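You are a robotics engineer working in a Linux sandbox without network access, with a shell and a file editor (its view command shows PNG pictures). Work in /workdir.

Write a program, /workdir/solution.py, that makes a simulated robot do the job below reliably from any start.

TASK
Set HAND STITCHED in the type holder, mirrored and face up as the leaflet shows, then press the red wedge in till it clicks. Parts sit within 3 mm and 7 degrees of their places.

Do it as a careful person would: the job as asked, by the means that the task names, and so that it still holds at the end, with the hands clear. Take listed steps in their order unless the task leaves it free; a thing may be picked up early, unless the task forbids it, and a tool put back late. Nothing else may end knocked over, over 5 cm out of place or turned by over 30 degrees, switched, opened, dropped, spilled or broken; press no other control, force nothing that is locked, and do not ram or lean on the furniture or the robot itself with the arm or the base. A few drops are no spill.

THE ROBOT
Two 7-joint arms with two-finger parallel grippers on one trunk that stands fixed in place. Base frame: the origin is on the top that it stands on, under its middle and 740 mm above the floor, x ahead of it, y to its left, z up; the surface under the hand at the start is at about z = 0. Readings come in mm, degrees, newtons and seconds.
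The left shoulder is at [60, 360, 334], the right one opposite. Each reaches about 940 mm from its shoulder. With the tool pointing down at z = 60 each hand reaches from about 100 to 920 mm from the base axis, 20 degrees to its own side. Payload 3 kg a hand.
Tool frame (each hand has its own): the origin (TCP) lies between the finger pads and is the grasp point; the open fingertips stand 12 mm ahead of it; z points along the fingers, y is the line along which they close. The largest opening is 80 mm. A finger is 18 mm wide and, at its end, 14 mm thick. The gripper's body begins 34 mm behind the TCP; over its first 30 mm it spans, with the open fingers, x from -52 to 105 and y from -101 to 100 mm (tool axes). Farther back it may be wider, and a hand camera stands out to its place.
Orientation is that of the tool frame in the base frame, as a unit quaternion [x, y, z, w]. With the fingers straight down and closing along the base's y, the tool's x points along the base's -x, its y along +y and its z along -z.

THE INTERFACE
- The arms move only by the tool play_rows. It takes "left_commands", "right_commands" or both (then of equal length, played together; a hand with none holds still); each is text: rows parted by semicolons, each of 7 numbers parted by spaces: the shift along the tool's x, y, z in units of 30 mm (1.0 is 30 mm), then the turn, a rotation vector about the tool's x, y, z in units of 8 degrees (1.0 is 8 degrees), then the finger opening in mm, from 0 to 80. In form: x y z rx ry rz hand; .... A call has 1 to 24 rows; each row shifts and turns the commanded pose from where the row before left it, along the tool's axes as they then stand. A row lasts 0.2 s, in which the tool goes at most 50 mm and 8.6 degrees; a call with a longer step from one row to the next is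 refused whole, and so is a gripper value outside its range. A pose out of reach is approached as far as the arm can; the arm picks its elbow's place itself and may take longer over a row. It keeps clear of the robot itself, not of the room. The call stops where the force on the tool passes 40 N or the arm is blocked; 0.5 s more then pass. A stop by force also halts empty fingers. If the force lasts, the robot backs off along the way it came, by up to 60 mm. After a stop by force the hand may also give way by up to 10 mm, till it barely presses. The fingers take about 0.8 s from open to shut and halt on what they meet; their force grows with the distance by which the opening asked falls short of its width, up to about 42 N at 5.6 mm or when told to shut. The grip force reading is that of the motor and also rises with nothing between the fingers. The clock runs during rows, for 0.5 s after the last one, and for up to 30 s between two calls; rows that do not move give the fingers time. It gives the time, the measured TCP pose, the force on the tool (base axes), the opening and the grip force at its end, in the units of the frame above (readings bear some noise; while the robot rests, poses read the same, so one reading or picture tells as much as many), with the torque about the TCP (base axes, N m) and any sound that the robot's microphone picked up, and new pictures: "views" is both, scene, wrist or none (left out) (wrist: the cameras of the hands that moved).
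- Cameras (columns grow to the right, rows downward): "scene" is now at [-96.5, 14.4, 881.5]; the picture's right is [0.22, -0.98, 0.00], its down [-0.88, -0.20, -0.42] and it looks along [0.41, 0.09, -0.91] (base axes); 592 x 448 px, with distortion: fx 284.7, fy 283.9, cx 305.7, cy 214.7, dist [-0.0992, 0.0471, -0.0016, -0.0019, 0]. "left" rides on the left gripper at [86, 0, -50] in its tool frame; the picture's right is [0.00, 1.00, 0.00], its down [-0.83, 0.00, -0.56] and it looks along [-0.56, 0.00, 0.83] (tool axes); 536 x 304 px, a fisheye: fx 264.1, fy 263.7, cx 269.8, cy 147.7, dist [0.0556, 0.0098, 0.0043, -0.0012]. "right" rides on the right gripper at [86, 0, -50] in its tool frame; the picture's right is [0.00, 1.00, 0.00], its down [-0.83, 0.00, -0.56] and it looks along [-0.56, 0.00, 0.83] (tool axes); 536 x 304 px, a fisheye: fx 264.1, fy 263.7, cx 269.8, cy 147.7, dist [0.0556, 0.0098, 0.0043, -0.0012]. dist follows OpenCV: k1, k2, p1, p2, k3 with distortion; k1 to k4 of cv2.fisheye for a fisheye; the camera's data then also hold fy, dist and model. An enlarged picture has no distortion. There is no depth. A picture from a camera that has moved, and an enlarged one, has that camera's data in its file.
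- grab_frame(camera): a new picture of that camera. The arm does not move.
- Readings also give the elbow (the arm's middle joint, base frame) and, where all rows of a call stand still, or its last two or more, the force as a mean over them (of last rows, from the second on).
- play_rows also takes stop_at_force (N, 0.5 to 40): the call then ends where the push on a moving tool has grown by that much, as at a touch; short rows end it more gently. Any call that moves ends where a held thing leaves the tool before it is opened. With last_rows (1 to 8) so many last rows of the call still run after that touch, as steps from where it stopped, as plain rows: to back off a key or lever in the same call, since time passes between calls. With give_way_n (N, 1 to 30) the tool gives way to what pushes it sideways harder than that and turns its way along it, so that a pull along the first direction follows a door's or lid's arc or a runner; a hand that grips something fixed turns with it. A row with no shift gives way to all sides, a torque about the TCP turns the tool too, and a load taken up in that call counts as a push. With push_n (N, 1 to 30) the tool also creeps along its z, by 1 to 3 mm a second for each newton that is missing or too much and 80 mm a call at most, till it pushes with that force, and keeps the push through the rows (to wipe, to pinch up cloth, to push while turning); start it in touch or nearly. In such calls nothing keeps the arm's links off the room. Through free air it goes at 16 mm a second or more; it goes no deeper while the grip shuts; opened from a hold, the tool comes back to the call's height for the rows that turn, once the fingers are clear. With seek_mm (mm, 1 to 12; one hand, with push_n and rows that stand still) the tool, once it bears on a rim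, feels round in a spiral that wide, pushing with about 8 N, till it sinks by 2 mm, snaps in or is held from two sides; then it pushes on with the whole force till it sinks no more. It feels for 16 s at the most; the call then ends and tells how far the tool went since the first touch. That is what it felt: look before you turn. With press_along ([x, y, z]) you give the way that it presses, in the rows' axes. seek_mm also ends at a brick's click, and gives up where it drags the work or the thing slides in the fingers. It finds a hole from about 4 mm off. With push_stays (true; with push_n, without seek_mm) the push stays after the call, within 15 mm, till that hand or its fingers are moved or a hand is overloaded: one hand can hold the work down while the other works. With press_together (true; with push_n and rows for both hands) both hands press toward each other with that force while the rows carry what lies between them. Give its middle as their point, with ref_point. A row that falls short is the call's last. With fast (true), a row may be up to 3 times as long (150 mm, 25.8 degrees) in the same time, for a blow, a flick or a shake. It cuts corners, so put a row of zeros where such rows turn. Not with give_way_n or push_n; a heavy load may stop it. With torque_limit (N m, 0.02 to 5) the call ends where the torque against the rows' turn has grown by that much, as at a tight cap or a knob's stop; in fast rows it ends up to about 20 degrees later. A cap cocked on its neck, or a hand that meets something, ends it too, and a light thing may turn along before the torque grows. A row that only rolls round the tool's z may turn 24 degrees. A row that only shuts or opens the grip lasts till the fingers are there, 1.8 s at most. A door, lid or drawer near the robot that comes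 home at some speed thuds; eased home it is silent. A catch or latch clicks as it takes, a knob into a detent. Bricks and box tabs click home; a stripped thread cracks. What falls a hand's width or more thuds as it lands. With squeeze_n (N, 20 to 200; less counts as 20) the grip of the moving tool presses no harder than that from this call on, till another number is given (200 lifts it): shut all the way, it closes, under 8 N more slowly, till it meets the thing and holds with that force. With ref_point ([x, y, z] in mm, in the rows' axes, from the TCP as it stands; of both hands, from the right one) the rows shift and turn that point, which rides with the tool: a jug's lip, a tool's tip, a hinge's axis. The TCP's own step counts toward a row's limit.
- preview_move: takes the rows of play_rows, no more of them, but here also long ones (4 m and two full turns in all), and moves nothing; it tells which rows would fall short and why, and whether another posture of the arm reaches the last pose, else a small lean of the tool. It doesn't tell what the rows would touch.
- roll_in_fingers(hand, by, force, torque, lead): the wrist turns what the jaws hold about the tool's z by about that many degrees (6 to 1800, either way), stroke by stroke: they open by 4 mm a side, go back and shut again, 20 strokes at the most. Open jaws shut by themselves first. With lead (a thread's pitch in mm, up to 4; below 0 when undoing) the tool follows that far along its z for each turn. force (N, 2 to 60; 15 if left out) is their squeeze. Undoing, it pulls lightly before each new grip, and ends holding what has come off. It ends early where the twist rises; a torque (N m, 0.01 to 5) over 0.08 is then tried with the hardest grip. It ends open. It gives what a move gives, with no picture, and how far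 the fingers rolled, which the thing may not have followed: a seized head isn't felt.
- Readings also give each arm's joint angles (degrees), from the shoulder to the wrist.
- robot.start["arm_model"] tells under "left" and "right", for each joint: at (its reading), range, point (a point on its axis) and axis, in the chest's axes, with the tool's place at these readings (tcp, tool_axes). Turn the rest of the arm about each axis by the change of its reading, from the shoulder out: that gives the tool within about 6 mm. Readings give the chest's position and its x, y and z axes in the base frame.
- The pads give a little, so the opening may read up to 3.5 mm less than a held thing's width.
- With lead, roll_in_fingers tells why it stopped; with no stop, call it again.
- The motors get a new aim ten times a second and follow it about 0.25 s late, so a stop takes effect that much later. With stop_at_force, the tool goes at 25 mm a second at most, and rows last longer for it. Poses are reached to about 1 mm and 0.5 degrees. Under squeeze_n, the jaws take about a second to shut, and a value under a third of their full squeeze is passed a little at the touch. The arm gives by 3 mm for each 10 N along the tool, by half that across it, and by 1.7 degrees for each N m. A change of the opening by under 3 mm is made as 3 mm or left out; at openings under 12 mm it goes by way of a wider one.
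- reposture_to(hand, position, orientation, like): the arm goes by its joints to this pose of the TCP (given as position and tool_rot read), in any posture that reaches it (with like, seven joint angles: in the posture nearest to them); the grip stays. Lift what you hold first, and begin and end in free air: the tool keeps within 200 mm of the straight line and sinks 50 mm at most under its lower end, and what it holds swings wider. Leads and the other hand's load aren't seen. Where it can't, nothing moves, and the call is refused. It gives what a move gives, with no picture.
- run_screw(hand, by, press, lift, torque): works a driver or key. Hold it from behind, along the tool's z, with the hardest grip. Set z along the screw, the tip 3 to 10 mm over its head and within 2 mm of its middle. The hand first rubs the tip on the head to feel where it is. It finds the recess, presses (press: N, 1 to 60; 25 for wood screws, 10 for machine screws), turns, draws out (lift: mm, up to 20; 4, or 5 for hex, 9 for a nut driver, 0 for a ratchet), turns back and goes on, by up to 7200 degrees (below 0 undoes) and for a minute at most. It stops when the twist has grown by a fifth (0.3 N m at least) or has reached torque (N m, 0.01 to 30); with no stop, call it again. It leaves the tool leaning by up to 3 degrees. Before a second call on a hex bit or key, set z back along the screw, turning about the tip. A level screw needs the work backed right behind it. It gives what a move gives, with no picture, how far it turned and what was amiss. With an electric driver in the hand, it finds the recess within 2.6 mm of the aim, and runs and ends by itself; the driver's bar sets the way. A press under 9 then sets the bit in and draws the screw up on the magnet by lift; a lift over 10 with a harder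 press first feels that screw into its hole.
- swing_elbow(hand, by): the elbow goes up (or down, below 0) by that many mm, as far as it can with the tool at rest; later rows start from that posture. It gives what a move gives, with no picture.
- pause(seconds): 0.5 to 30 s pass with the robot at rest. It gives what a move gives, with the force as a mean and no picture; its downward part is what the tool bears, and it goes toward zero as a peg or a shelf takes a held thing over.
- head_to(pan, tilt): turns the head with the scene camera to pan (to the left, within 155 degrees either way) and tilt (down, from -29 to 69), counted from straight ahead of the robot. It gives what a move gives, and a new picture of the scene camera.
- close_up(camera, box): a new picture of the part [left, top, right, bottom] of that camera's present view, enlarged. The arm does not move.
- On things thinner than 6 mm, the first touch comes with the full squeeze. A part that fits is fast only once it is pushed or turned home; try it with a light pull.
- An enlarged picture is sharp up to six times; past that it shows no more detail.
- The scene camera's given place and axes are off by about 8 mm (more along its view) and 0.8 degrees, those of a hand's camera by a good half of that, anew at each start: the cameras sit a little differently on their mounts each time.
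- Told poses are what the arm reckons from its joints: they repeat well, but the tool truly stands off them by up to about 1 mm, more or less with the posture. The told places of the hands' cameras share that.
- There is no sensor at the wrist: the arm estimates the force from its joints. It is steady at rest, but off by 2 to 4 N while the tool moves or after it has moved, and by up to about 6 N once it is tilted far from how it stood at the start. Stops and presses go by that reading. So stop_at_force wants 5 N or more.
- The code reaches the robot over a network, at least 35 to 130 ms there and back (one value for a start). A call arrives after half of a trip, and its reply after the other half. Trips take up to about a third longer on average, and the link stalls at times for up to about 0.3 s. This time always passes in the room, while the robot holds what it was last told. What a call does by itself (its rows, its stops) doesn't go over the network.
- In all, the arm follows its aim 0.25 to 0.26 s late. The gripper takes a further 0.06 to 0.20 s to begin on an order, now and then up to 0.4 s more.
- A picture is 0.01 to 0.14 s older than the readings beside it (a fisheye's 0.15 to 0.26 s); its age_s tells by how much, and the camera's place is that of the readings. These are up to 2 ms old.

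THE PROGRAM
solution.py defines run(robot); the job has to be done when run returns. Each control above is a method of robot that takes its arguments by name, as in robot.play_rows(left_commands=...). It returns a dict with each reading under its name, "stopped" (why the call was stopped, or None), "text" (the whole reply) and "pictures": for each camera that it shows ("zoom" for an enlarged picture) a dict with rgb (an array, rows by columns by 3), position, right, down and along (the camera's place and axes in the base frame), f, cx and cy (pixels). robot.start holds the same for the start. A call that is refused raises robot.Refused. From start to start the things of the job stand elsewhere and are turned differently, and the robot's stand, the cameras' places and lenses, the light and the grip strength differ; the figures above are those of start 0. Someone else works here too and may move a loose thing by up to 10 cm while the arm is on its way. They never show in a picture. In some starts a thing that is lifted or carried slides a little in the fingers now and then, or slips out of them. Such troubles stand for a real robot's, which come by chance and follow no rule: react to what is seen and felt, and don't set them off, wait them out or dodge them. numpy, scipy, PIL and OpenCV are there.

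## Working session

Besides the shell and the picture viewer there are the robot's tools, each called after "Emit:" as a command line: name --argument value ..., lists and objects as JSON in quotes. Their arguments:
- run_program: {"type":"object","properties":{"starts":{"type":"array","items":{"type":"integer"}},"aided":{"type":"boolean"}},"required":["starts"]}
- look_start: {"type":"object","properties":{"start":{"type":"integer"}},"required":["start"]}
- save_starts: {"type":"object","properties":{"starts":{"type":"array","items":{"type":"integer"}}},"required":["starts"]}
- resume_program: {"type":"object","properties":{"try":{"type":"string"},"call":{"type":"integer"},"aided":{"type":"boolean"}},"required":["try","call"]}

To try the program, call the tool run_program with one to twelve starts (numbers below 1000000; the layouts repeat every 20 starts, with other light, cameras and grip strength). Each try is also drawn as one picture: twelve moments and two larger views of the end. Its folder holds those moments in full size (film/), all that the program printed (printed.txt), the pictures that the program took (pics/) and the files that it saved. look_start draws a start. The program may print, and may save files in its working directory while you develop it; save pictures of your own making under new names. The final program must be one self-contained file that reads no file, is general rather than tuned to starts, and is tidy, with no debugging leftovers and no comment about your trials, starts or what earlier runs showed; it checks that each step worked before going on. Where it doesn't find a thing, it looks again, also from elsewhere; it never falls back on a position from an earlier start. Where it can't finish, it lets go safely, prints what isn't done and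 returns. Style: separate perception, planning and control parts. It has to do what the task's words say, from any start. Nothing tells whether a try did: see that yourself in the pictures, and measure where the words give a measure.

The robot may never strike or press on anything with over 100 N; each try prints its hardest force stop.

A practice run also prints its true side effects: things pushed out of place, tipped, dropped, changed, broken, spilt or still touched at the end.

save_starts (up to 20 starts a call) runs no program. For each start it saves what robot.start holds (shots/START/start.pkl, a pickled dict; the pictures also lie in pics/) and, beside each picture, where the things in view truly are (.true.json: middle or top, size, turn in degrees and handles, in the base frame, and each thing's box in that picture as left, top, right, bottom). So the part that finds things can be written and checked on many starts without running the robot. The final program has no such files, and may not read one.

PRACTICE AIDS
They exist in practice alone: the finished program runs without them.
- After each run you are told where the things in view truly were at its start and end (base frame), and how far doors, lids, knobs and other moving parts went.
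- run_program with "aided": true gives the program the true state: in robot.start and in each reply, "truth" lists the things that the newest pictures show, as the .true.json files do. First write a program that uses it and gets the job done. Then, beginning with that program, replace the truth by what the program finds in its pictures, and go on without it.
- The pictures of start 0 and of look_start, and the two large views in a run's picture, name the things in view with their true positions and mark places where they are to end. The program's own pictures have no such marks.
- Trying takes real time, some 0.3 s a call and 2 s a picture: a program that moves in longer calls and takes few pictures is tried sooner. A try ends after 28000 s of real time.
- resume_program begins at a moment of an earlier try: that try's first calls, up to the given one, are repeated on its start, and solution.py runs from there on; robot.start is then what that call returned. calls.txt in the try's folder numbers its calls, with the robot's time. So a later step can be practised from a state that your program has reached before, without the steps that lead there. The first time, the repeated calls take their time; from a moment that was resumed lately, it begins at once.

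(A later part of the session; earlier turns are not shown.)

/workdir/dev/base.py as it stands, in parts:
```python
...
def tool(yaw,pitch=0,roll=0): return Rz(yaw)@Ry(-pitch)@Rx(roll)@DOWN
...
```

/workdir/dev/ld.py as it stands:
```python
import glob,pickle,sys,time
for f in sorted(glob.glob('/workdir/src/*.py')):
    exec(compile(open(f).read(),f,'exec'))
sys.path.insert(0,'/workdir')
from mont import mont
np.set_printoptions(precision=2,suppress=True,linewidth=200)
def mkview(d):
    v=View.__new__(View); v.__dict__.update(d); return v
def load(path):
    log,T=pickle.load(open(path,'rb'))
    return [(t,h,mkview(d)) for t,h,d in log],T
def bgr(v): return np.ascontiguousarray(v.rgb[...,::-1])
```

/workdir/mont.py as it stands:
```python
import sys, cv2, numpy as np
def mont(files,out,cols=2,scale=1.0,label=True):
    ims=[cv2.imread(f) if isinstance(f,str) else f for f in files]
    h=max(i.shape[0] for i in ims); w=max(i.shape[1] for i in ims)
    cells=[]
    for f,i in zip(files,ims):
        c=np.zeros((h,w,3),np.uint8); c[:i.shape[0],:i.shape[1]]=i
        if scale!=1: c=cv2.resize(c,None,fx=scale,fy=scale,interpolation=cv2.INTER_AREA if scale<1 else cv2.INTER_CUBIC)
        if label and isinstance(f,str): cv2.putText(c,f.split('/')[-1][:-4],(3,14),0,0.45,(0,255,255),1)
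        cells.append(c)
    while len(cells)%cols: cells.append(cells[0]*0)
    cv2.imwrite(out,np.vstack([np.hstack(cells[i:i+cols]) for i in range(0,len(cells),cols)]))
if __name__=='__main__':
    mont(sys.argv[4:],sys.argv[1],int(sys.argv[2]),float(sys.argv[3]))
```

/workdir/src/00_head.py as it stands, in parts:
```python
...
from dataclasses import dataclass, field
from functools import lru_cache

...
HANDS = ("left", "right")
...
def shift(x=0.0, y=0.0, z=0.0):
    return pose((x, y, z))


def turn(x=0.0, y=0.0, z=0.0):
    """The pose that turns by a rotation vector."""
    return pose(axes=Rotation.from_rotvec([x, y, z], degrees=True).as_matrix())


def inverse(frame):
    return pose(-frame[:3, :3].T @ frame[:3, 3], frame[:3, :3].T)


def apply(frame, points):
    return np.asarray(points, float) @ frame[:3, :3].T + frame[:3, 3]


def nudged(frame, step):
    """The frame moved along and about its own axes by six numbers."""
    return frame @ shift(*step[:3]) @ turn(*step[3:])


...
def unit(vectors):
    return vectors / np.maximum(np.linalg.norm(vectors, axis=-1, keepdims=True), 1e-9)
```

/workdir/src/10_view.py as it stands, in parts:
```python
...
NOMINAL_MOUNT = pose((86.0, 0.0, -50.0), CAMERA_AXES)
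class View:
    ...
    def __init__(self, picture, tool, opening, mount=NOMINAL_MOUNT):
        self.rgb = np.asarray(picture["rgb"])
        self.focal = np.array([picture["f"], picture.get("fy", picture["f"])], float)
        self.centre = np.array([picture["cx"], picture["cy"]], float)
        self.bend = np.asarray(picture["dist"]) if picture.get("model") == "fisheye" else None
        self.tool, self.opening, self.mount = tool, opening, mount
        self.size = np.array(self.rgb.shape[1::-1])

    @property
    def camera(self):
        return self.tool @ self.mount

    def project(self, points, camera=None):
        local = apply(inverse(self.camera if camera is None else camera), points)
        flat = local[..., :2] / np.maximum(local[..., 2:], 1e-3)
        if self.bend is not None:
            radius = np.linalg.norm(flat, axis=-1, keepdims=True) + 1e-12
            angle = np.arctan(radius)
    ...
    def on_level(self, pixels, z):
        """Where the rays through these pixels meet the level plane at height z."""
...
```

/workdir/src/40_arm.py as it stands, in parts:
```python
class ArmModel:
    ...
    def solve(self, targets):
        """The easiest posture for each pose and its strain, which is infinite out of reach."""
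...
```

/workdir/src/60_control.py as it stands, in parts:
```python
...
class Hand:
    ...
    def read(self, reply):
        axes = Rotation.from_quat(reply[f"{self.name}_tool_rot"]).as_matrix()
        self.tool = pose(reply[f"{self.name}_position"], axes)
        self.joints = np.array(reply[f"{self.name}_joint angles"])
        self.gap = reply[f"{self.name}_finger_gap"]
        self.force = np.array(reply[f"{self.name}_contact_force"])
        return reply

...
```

View /workdir/v.png

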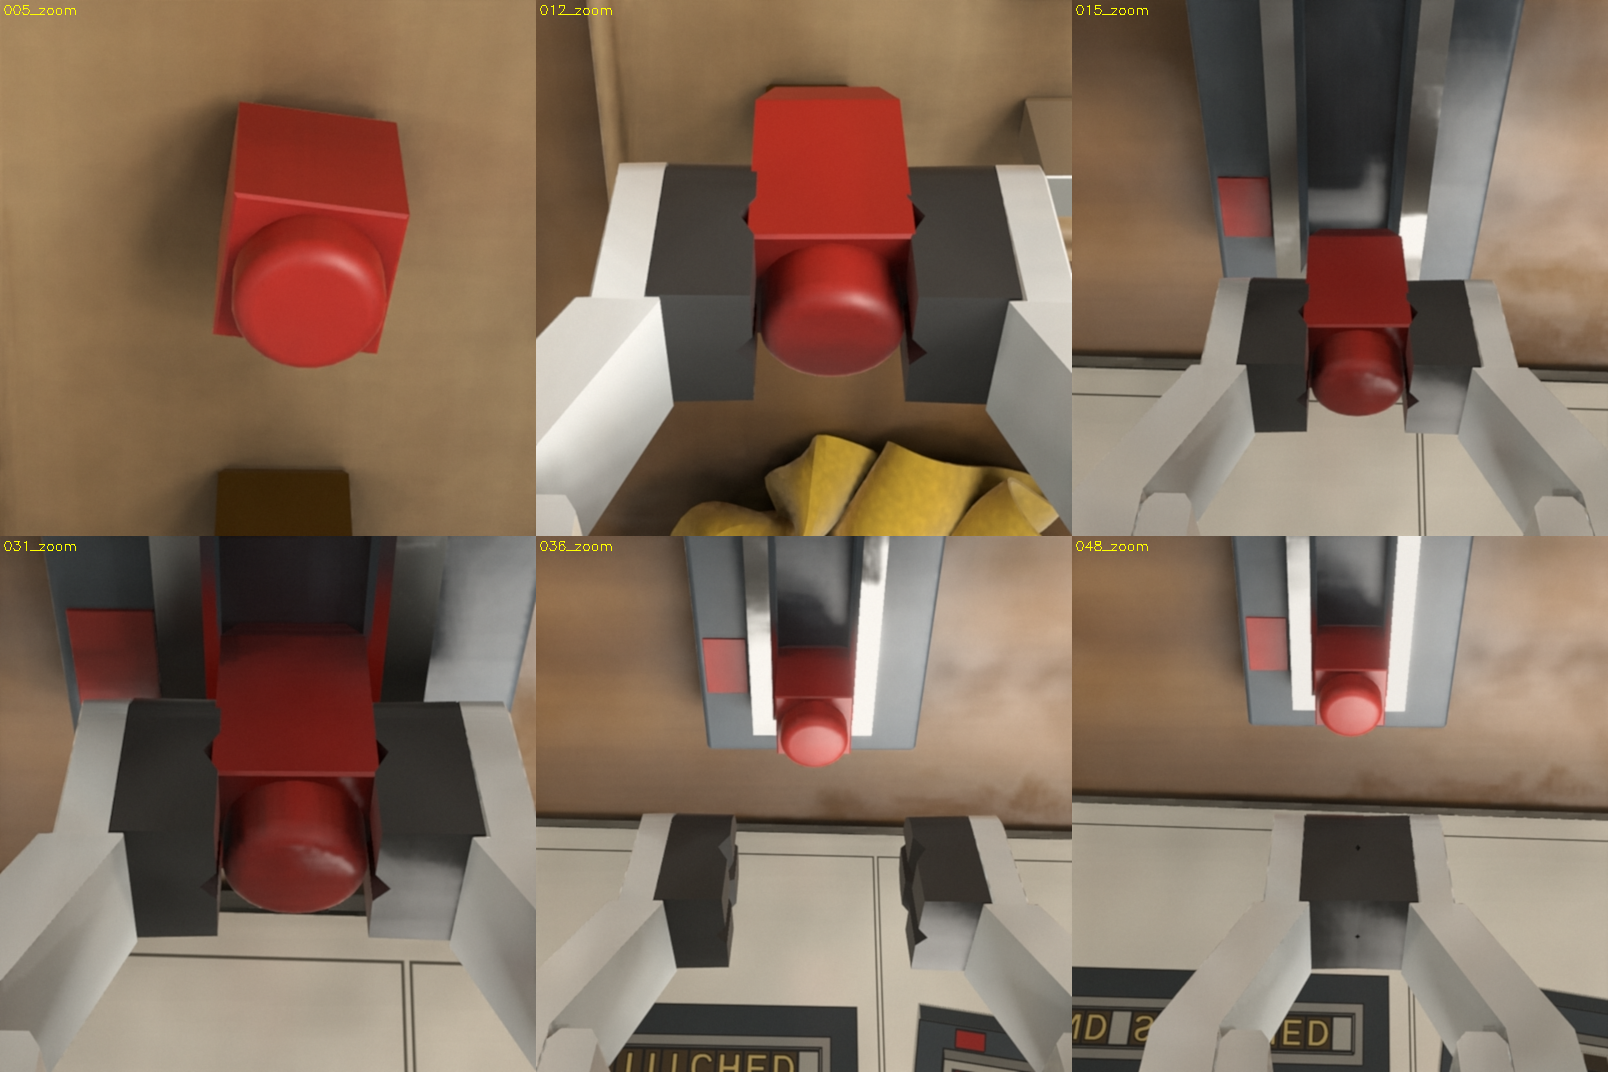

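```bash
cd /workdir
cat > src/20_edges.py <<'E'
# ======================================================================================
# Perception: fitting the edges of a model to a picture
# ======================================================================================


def along_segments(segments, spacing, inset=0.0):
    """Points at about that spacing on each segment, with the segment's direction."""
    points, directions = [], []
    for first, last in np.asarray(segments, float):
        length = np.linalg.norm(last - first)
        count = max(1, round((length - 2 * inset) / spacing))
        steps = inset + (np.arange(count) + 0.5) * (length - 2 * inset) / count
        points.append(first + np.outer(steps / length, last - first))
        directions.append(np.tile((last - first) / length, (count, 1)))
    return np.vstack(points), np.vstack(directions)


def loop(corners):
    return list(zip(corners, np.roll(corners, -1, axis=0)))


def rectangle(half_x, half_y, z):
    return np.array([[-half_x, -half_y, z], [half_x, -half_y, z], [half_x, half_y, z], [-half_x, half_y, z]])


def hidden(eye, points, boxes):
    """Which points lie behind one of the boxes, each given as (pose, low corner, high corner)."""
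    result = np.zeros(len(points), bool)
    for frame, low, high in boxes:
        into = inverse(frame)
        origin = apply(into, eye)
        rays = apply(into, points) - origin + 1e-9
        near, far = (np.asarray(low) - origin) / rays, (np.asarray(high) - origin) / rays
        enter, leave = np.minimum(near, far).max(1), np.maximum(near, far).min(1)
        result |= (enter < leave) & (enter < 0.995) & (leave > 0)
    return result


def finger_boxes(tool, opening, margin=0.0):
    """The two fingers, each as its pad's end and its wider root."""
    boxes, inner = [], opening / 2
    for side in (tool, tool @ turn(z=180)):
        boxes.append((side, (-9 - margin, inner - margin, -9 - margin), (9 + margin, inner + 14 + margin, 12 + margin)))
        boxes.append((side, (-11 - margin, inner + 5, -20), (11 + margin, inner + 23 + margin, -7)))
        boxes.append((side, (-11 - margin, inner + 5, -40), (11 + margin, inner + 28 + margin, -20)))
    return boxes


def in_sight(view, points, boxes=()):
    pixels = view.project(points)
    inside = ((pixels > 4) & (pixels < view.size - 5)).all(1)
    own = [*finger_boxes(view.tool, view.opening, 0.8), (view.tool, (-40, -110, -100), (24, 110, -30))]
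    return inside & ~hidden(view.camera[:3, 3], points, [*own, *boxes])


def sample(image, pixels):
    flat = np.asarray(pixels, np.float32).reshape(len(pixels), -1, 2)
    values = cv2.remap(image, flat[..., 0], flat[..., 1], cv2.INTER_LINEAR, borderMode=cv2.BORDER_REPLICATE)
    return values.reshape(*np.shape(pixels)[:-1], *image.shape[2:])


def nearest_edges(view, points, directions, reach):
    """Searches across each projected model edge, within reach (mm), for an edge in the picture.

    Returns the places found, the normals, the pixels per mm, and weights from 0 (no edge) to 1.
    """
    pixels = view.project(points)
    tangents = unit(view.project(points + 0.1 * directions) - pixels)
    normals = tangents[:, ::-1] * [1, -1]
    scale = view.focal[0] / np.maximum(apply(inverse(view.camera), points)[:, 2], 1.0)
    span = max(2.5, reach * np.median(scale))
    steps = np.arange(-np.ceil(span) - 2, np.ceil(span) + 2.1, 0.5)
    grid = (pixels[:, None, None] + steps[:, None, None] * normals[:, None, None]
            + np.linspace(-2.5, 2.5, 5)[:, None] * tangents[:, None, None])
    profiles = sample(view.tones, grid).mean(2)
    slopes = np.linalg.norm(ndimage.gaussian_filter1d(profiles, 1.6, axis=1, order=1, mode="nearest"), axis=2) * 2
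    is_peak = (slopes >= np.roll(slopes, 1, 1)) & (slopes > np.roll(slopes, -1, 1)) & (np.abs(steps) <= span)
    merit = is_peak * np.sqrt(slopes) * np.exp(-(steps / span) ** 2)
    best, index = np.clip(merit.argmax(1), 1, len(steps) - 2), np.arange(len(points))
    before, peak, after = (slopes[index, best + offset] for offset in (-1, 0, 1))
    offsets = steps[best] + 0.25 * (before - after) / np.minimum(before - 2 * peak + after, -1e-9)
    weights = (merit.max(1) > 0) * np.clip(peak / 0.012 - 0.4, 0, 1)
    return pixels + np.where(weights > 0, offsets, 0)[:, None] * normals, normals, scale, weights


def fit_edges(sightings, arrange, spread, reaches):
    """Finds the numbers that bring model edges onto picture edges.

    sightings: (view, model points, model directions) each. arrange(numbers) gives the model's pose
    and the camera's pose for each. spread: how far each number is expected to lie from zero.
    Returns the numbers and, for each sighting, how well each of its points is matched (0 to 1).
    """
    numbers = np.zeros(len(spread))
    for reach in reaches:
        found = []
        for (view, points, directions), (model, camera) in zip(sightings, arrange(numbers)):
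            seen = view.camera @ inverse(camera) @ model
            found.append(nearest_edges(view, apply(seen, points), directions @ seen[:3, :3].T, reach))

        def misses(values):
            return [((view.project(apply(model, points), camera) - pixels) * normals).sum(1)
                    for (view, points, _), (model, camera), (pixels, normals, _, _)
                    in zip(sightings, arrange(values), found)]

        scale, weights = (np.concatenate([part[item] for part in found]) for item in (2, 3))
        tolerance = np.maximum(0.6, 0.3 * reach * scale)
        for _ in range(3):
            miss = np.concatenate(misses(numbers))
            slope = np.array([(np.concatenate(misses(numbers + step)) - miss) / 1e-3
                              for step in 1e-3 * np.eye(len(numbers))]).T
            trust = weights / (tolerance**2 + miss**2)
            normal = slope.T @ (slope * trust[:, None]) + np.diag(1.0 / np.square(spread))
            numbers = numbers - np.linalg.solve(normal, slope.T @ (trust * miss) + numbers / np.square(spread))
    return numbers, [weights * np.exp(-(miss / np.maximum(1.2, 0.3 * scale)) ** 2)
                     for miss, (_, _, scale, weights) in zip(misses(numbers), found)]


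E
python3 - <<'E'
s=open('/workdir/src/10_view.py').read()
s=s.replace('''    @property
    def camera(self):''','''    @cached_property
    def tones(self):
        """The picture with its exposure levelled and its shadows lifted."""
        rgb = self.rgb.astype(np.float32)
        return np.sqrt((rgb + 4.0) / np.float32(np.percentile(rgb[::4, ::4], 80) + 4.0))

    @property
    def camera(self):''')
open('/workdir/src/10_view.py','w').write(s)
s=open('/workdir/src/00_head.py').read().replace('import lru_cache','import cached_property, lru_cache')
open('/workdir/src/00_head.py','w').write(s)
E
cat > dev/t_cal.py <<'E'
exec(open('dev/ld.py').read())
def run(s,h,told,free):
    L,T=load(f'runs/008_start{s}/log.pkl')
    t=[t for t in T if t['name']=='type holder'][0]
    H0=shift(*t['centre'][:2],0)@turn(z=t['yaw'])
    V=[v for tg,hh,v in L if tg=='holder' and hh==h]
    if told:
        for v in V: v.tool=shift(*(v.told-v.camera[:3,3]))@v.tool
    segs=loop(rectangle(113.4,14.3,25))+loop(rectangle(108.5,9.5,25))
    p1,d1=along_segments([s_ for i,s_ in enumerate(segs) if i%2==0],4,2); p2,d2=along_segments([s_ for i,s_ in enumerate(segs) if i%2],1.5,1.5)
    p=np.vstack([p1,p2]);d=np.vstack([d1,d2])
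    S=[]
    for v in V:
        # coarse: shift search per view
        best=None
        m=in_sight(v,apply(H0,p)); 
        for dx in np.arange(-12,13,3.):
            for dy in np.arange(-12,13,3.):
                F=H0@shift(dx,dy,0); px,n,sc,w=nearest_edges(v,apply(F,p[m]),d[m]@F[:3,:3].T,1.0)
                q=w*np.exp(-np.sum((px-v.project(apply(F,p[m])))**2,1)/6)
                if best is None or q.mean()>best[0]: best=(q.mean(),F)
        F=best[1]
        x,q=fit_edges([(v,p[m],d[m])],lambda x:[(nudged(F,[x[0],x[1],x[2],0,0,x[3]]),v.camera)],[5,5,5,2],(3,2,1.5,1))
        S.append((v,p[m],d[m],nudged(F,[x[0],x[1],x[2],0,0,x[3]])))
    def arr(x): return [(H0@shift(x[6],x[7],0)@turn(z=x[8]),v.tool@nudged(NOMINAL_MOUNT,x[:6])) for v in V]
    def r0(x): return np.r_[np.concatenate([(v.project(apply(M,pp),C)-v.project(apply(F,pp))).ravel() for (v,pp,dd,F),(M,C) in zip(S,arr(x))])*.1,x[:6]/[5,5,5,.5,.5,.5]]
    x0=least_squares(r0,np.zeros(9)).x
    x,q=fit_edges([s_[:3] for s_ in S],lambda x:arr(x+x0),[5,5,5,.5,.5,.5,5,5,2],(2,1.5,1,1)); x+=x0
    out=[]
    for (v,pp,dd,F),(M,C) in zip(S,arr(x)):
        y,_=fit_edges([(v,pp,dd)],lambda y:[(nudged(M,[y[0],y[1],y[2],0,0,y[3]]),C)],[5,5,5,2],(1,1)); out.append(y)
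    # dims
    dims=[[] for _ in range(4)]
    for (v,pp,dd,F),(M,C) in zip(S,arr(x)):
        v.mount=nudged(NOMINAL_MOUNT,x[:6]); px,n,sc,w=nearest_edges(v,apply(M,pp),dd@M[:3,:3].T,1); X=np.abs(apply(inverse(M),v.on_level(px,25)))
        for k,(ax,val) in enumerate(((0,113.4),(0,108.5),(1,14.3),(1,9.5))): dims[k]+=list(X[(np.abs(np.abs(pp[:,ax])-val)<1e-3)&(w>.5),ax])
    print(s,h,'told' if told else 'tool',x,'q',np.array([a.mean() for a in q]),'rms',np.sqrt((np.array(out)**2).mean(0)),np.array([np.median(k) for k in dims]))
for s in (1,12,17,18):
    for h in HANDS:
        for told in (0,1): run(s,h,told,0)
E
python3 dev/t_cal.py
```

```text
1 left tool [ 8.59  2.39  1.3   0.7  -0.07 -0.72  4.13 -2.49  0.74] q [0.62 0.36 0.6  0.64] rms [0.35 0.33 0.65 0.25] [113.33 108.56  14.45   9.59]
1 left told [-1.1  16.26 -1.03  2.51  0.77  0.05  2.45  4.29 -0.22] q [0.41 0.75 0.48 0.55] rms [0.47 0.43 1.65 0.21] [113.41 108.26  14.76   9.49]
1 right tool [-1.27 -1.67  0.12 -0.21 -0.47 -0.21 -4.63  0.08  0.13] q [0.61 0.62 0.55 0.67] rms [3.14 0.74 3.03 0.13] [113.29 107.75  14.88   9.32]
1 right told [-2.13 -7.96  2.67 -1.5  -0.34 -0.52  0.23 -0.    0.37] q [0.68 0.77 0.48 0.63] rms [1.38 0.59 1.6  0.11] [113.44 108.23  14.8    9.27]
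12 left tool [-0.18 -1.42  1.04 -0.37 -0.71 -1.46  0.74  0.42  2.  ] q [0.86 0.75 0.86 0.82] rms [0.71 0.5  0.92 0.09] [113.46 108.28  14.47   9.35]
12 left told [-5.17  3.81  5.38  0.05  0.22 -1.62  0.28 -2.11  2.35] q [0.16 0.88 0.87 0.79] rms [0.18 0.74 0.66 0.07] [113.66 108.59  14.2    9.33]
12 right tool [-0.53 -1.05  0.99  0.23 -0.46  0.   -4.8   0.89  0.28] q [0.79 0.82 0.79 0.83] rms [0.17 0.21 0.3  0.05] [113.32 108.38  14.56   9.18]
12 right told [-9.11 -2.25  4.53 -0.69  1.22 -2.63  0.06  2.61  2.95] q [0.77 0.7  0.41 0.23] rms [0.64 0.82 0.92 0.31] [113.34 108.38  14.41   9.16]
17 left tool [11.29  1.19 -1.84  1.31 -1.21 -2.58 -3.16  5.77  2.51] q [0.96 0.47 0.88 0.4 ] rms [0.48 0.26 0.76 0.15] [113.33 108.32  14.41   9.46]
17 left told [ 6.03  0.45  0.46  0.11 -0.93  2.61  0.9   3.93 -3.01] q [0.23 0.7  0.47 0.92] rms [0.05 0.76 0.71 0.2 ] [113.43 108.43  14.52   9.37]
17 right tool [-2.01 -1.26 -3.88  0.62  0.71 -0.19 -2.8  -2.95  0.2 ] q [0.49 0.65 0.79 0.88] rms [0.3  0.35 0.71 0.15] [113.45 109.08  14.25   9.29]
17 right told [ 2.24  0.47 -3.28  0.14  0.2  -0.6   1.37 -4.03  0.4 ] q [0.67 0.75 0.62 0.49] rms [0.2  0.22 0.5  0.07] [113.41 108.27  13.99   9.53]
18 left tool [-3.29  5.5   2.16  0.    1.56 -1.24  1.78  0.69  1.35] q [0.84 0.46 0.84 0.72] rms [0.36 0.37 0.65 0.23] [113.28 108.42  14.68   9.61]
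18 left told [ 1.59 10.58  3.34  0.51  0.31  1.43  3.28  2.71 -1.26] q [0.77 0.53 0.44 0.74] rms [0.97 0.69 1.34 0.31] [113.45 108.36  14.6    9.7 ]
18 right tool [ 8.9   6.2  -0.93  0.54 -0.73 -0.41  6.24 -1.68  0.54] q [0.44 0.73 0.48 0.64] rms [0.5  0.36 0.51 0.3 ] [113.65 108.2   14.16   9.37]
18 right told [ 0.7   7.28 -2.2   0.36 -0.16  1.46  1.66  2.95 -1.43] q [0.24 0.66 0.88 0.78] rms [0.67 0.52 0.54 0.08] [113.38 108.44  14.35   9.29]
```

```bash
cd /workdir && ls . src dev runs && cat src/00_head.py src/10_view.py src/20_edges.py
```

```text
.:
dev
list.txt
m0.png
m1.png
m2.png
m3.png
mont.py
pics
runs
shots
solution.py
src
start0
tools_list.py
v.png
v2.png

dev:
base.py
e1.py
e2.py
e3.py
e4.py
e5.py
e6.py
fit1.py
ld.py
t_cal.py
t_ik.py
t_wall.py
util.py

runs:
002_start1
003_start0
004_start0
005_start0
006_start0
007_start0
008_start1
008_start12
008_start16
008_start17
008_start18
008_start29
009_start0
010_start0

src:
00_head.py
10_view.py
20_edges.py
40_arm.py
60_control.py
"""Sets HAND STITCHED in the type holder, mirrored and face up, and locks it with the wedge.

The file has five parts: geometry and object models, perception, planning, control and the job.
Lengths are in mm, angles in degrees and forces in newtons. A pose is a 4 x 4 matrix.
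"""
from dataclasses import dataclass, field
from functools import cached_property, lru_cache

import cv2
import numpy as np
from scipy import ndimage
from scipy.optimize import least_squares
from scipy.spatial.transform import Rotation

# ======================================================================================
# Geometry
# ======================================================================================

HANDS = ("left", "right")
UP = np.array([0.0, 0.0, 1.0])


def pose(position=(0, 0, 0), axes=None):
    result = np.eye(4)
    result[:3, 3] = position
    if axes is not None:
        result[:3, :3] = axes
    return result


def shift(x=0.0, y=0.0, z=0.0):
    return pose((x, y, z))


def turn(x=0.0, y=0.0, z=0.0):
    """The pose that turns by a rotation vector."""
    return pose(axes=Rotation.from_rotvec([x, y, z], degrees=True).as_matrix())


def inverse(frame):
    return pose(-frame[:3, :3].T @ frame[:3, 3], frame[:3, :3].T)


def apply(frame, points):
    return np.asarray(points, float) @ frame[:3, :3].T + frame[:3, 3]


def nudged(frame, step):
    """The frame moved along and about its own axes by six numbers."""
    return frame @ shift(*step[:3]) @ turn(*step[3:])


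def difference(first, second):
    """The six numbers that nudge the first frame into the second."""
    between = inverse(first) @ second
    spin = Rotation.from_matrix(between[:3, :3]).as_rotvec(degrees=True)
    return np.concatenate([between[:3, 3], spin])


def at_height(frame, z):
    return shift(z=z - frame[2, 3]) @ frame


def wrap(angle, middle=0.0):
    return (angle - middle + 180.0) % 360.0 - 180.0 + middle


def heading(frame):
    """The turn about the vertical, read from the y axis, which stays level in a leaning tool."""
    return float(np.degrees(np.arctan2(-frame[0, 1], frame[1, 1])))


def tool_pose(position, yaw, lean=0.0):
    """A tool that points down; a positive lean lifts the camera's side and steepens its view."""
    return shift(*position) @ turn(z=yaw) @ turn(y=180.0 + lean)


def unit(vectors):
    return vectors / np.maximum(np.linalg.norm(vectors, axis=-1, keepdims=True), 1e-9)


# ======================================================================================
# Perception: cameras
# ======================================================================================

CAMERA_AXES = unit(np.array([[0.0, 1.0, 0.0], [-0.827, 0.0, -0.562], [-0.562, 0.0, 0.827]])).T
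NOMINAL_MOUNT = pose((86.0, 0.0, -50.0), CAMERA_AXES)


class View:
    """One picture of a hand's camera, with the tool's pose and opening when it was taken."""

    def __init__(self, picture, tool, opening, mount=NOMINAL_MOUNT):
        self.rgb = np.asarray(picture["rgb"])
        self.focal = np.array([picture["f"], picture.get("fy", picture["f"])], float)
        self.centre = np.array([picture["cx"], picture["cy"]], float)
        self.bend = np.asarray(picture["dist"]) if picture.get("model") == "fisheye" else None
        self.tool, self.opening, self.mount = tool, opening, mount
        self.size = np.array(self.rgb.shape[1::-1])

    @cached_property
    def tones(self):
        """The picture with its exposure levelled and its shadows lifted."""
        rgb = self.rgb.astype(np.float32)
        return np.sqrt((rgb + 4.0) / np.float32(np.percentile(rgb[::4, ::4], 80) + 4.0))

    @property
    def camera(self):
        return self.tool @ self.mount

    def project(self, points, camera=None):
        local = apply(inverse(self.camera if camera is None else camera), points)
        flat = local[..., :2] / np.maximum(local[..., 2:], 1e-3)
        if self.bend is not None:
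            radius = np.linalg.norm(flat, axis=-1, keepdims=True) + 1e-12
            angle = np.arctan(radius)
            flat = flat * angle * np.polyval([*self.bend[::-1], 1.0], angle**2) / radius
        return flat * self.focal + self.centre

    def on_level(self, pixels, z):
        """Where the rays through these pixels meet the level plane at height z."""
        flat = (np.asarray(pixels, float) - self.centre) / self.focal
        if self.bend is not None:
            radius = np.linalg.norm(flat, axis=-1, keepdims=True) + 1e-12
            angle = radius
            for _ in range(8):
                angle = radius / np.polyval([*self.bend[::-1], 1.0], angle**2)
            flat = flat * np.tan(angle) / radius
        rays = np.concatenate([flat, np.ones_like(flat[..., :1])], -1) @ self.camera[:3, :3].T
        eye = self.camera[:3, 3]
        return eye + rays * (z - eye[2]) / np.minimum(rays[..., 2:], -1e-3)


# ======================================================================================
# Perception: fitting the edges of a model to a picture
# ======================================================================================


def along_segments(segments, spacing, inset=0.0):
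    """Points at about that spacing on each segment, with the segment's direction."""
    points, directions = [], []
    for first, last in np.asarray(segments, float):
        length = np.linalg.norm(last - first)
        count = max(1, round((length - 2 * inset) / spacing))
        steps = inset + (np.arange(count) + 0.5) * (length - 2 * inset) / count
        points.append(first + np.outer(steps / length, last - first))
        directions.append(np.tile((last - first) / length, (count, 1)))
    return np.vstack(points), np.vstack(directions)


def loop(corners):
    return list(zip(corners, np.roll(corners, -1, axis=0)))


def rectangle(half_x, half_y, z):
    return np.array([[-half_x, -half_y, z], [half_x, -half_y, z], [half_x, half_y, z], [-half_x, half_y, z]])


def hidden(eye, points, boxes):
    """Which points lie behind one of the boxes, each given as (pose, low corner, high corner)."""
    result = np.zeros(len(points), bool)
    for frame, low, high in boxes:
        into = inverse(frame)
        origin = apply(into, eye)
        rays = apply(into, points) - origin + 1e-9
        near, far = (np.asarray(low) - origin) / rays, (np.asarray(high) - origin) / rays
        enter, leave = np.minimum(near, far).max(1), np.maximum(near, far).min(1)
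        result |= (enter < leave) & (enter < 0.995) & (leave > 0)
    return result


def finger_boxes(tool, opening, margin=0.0):
    """The two fingers, each as its pad's end and its wider root."""
    boxes, inner = [], opening / 2
    for side in (tool, tool @ turn(z=180)):
        boxes.append((side, (-9 - margin, inner - margin, -9 - margin), (9 + margin, inner + 14 + margin, 12 + margin)))
        boxes.append((side, (-11 - margin, inner + 5, -20), (11 + margin, inner + 23 + margin, -7)))
        boxes.append((side, (-11 - margin, inner + 5, -40), (11 + margin, inner + 28 + margin, -20)))
    return boxes


def in_sight(view, points, boxes=()):
    pixels = view.project(points)
    inside = ((pixels > 4) & (pixels < view.size - 5)).all(1)
    own = [*finger_boxes(view.tool, view.opening, 0.8), (view.tool, (-40, -110, -100), (24, 110, -30))]
    return inside & ~hidden(view.camera[:3, 3], points, [*own, *boxes])


def sample(image, pixels):
    flat = np.asarray(pixels, np.float32).reshape(len(pixels), -1, 2)
    values = cv2.remap(image, flat[..., 0], flat[..., 1], cv2.INTER_LINEAR, borderMode=cv2.BORDER_REPLICATE)
    return values.reshape(*np.shape(pixels)[:-1], *image.shape[2:])


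def nearest_edges(view, points, directions, reach):
    """Searches across each projected model edge, within reach (mm), for an edge in the picture.

    Returns the places found, the normals, the pixels per mm, and weights from 0 (no edge) to 1.
    """
    pixels = view.project(points)
    tangents = unit(view.project(points + 0.1 * directions) - pixels)
    normals = tangents[:, ::-1] * [1, -1]
    scale = view.focal[0] / np.maximum(apply(inverse(view.camera), points)[:, 2], 1.0)
    span = max(2.5, reach * np.median(scale))
    steps = np.arange(-np.ceil(span) - 2, np.ceil(span) + 2.1, 0.5)
    grid = (pixels[:, None, None] + steps[:, None, None] * normals[:, None, None]
            + np.linspace(-2.5, 2.5, 5)[:, None] * tangents[:, None, None])
    profiles = sample(view.tones, grid).mean(2)
    slopes = np.linalg.norm(ndimage.gaussian_filter1d(profiles, 1.6, axis=1, order=1, mode="nearest"), axis=2) * 2
    is_peak = (slopes >= np.roll(slopes, 1, 1)) & (slopes > np.roll(slopes, -1, 1)) & (np.abs(steps) <= span)
    merit = is_peak * np.sqrt(slopes) * np.exp(-(steps / span) ** 2)
    best, index = np.clip(merit.argmax(1), 1, len(steps) - 2), np.arange(len(points))
    before, peak, after = (slopes[index, best + offset] for offset in (-1, 0, 1))
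    offsets = steps[best] + 0.25 * (before - after) / np.minimum(before - 2 * peak + after, -1e-9)
    weights = (merit.max(1) > 0) * np.clip(peak / 0.012 - 0.4, 0, 1)
    return pixels + np.where(weights > 0, offsets, 0)[:, None] * normals, normals, scale, weights


def fit_edges(sightings, arrange, spread, reaches):
    """Finds the numbers that bring model edges onto picture edges.

    sightings: (view, model points, model directions) each. arrange(numbers) gives the model's pose
    and the camera's pose for each. spread: how far each number is expected to lie from zero.
    Returns the numbers and, for each sighting, how well each of its points is matched (0 to 1).
    """
    numbers = np.zeros(len(spread))
    for reach in reaches:
        found = []
        for (view, points, directions), (model, camera) in zip(sightings, arrange(numbers)):
            seen = view.camera @ inverse(camera) @ model
            found.append(nearest_edges(view, apply(seen, points), directions @ seen[:3, :3].T, reach))

        def misses(values):
            return [((view.project(apply(model, points), camera) - pixels) * normals).sum(1)
                    for (view, points, _), (model, camera), (pixels, normals, _, _)
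                    in zip(sightings, arrange(values), found)]

        scale, weights = (np.concatenate([part[item] for part in found]) for item in (2, 3))
        tolerance = np.maximum(0.6, 0.3 * reach * scale)
        for _ in range(3):
            miss = np.concatenate(misses(numbers))
            slope = np.array([(np.concatenate(misses(numbers + step)) - miss) / 1e-3
                              for step in 1e-3 * np.eye(len(numbers))]).T
            trust = weights / (tolerance**2 + miss**2)
            normal = slope.T @ (slope * trust[:, None]) + np.diag(1.0 / np.square(spread))
            numbers = numbers - np.linalg.solve(normal, slope.T @ (trust * miss) + numbers / np.square(spread))
    return numbers, [weights * np.exp(-(miss / np.maximum(1.2, 0.3 * scale)) ** 2)
                     for miss, (_, _, scale, weights) in zip(misses(numbers), found)]
```

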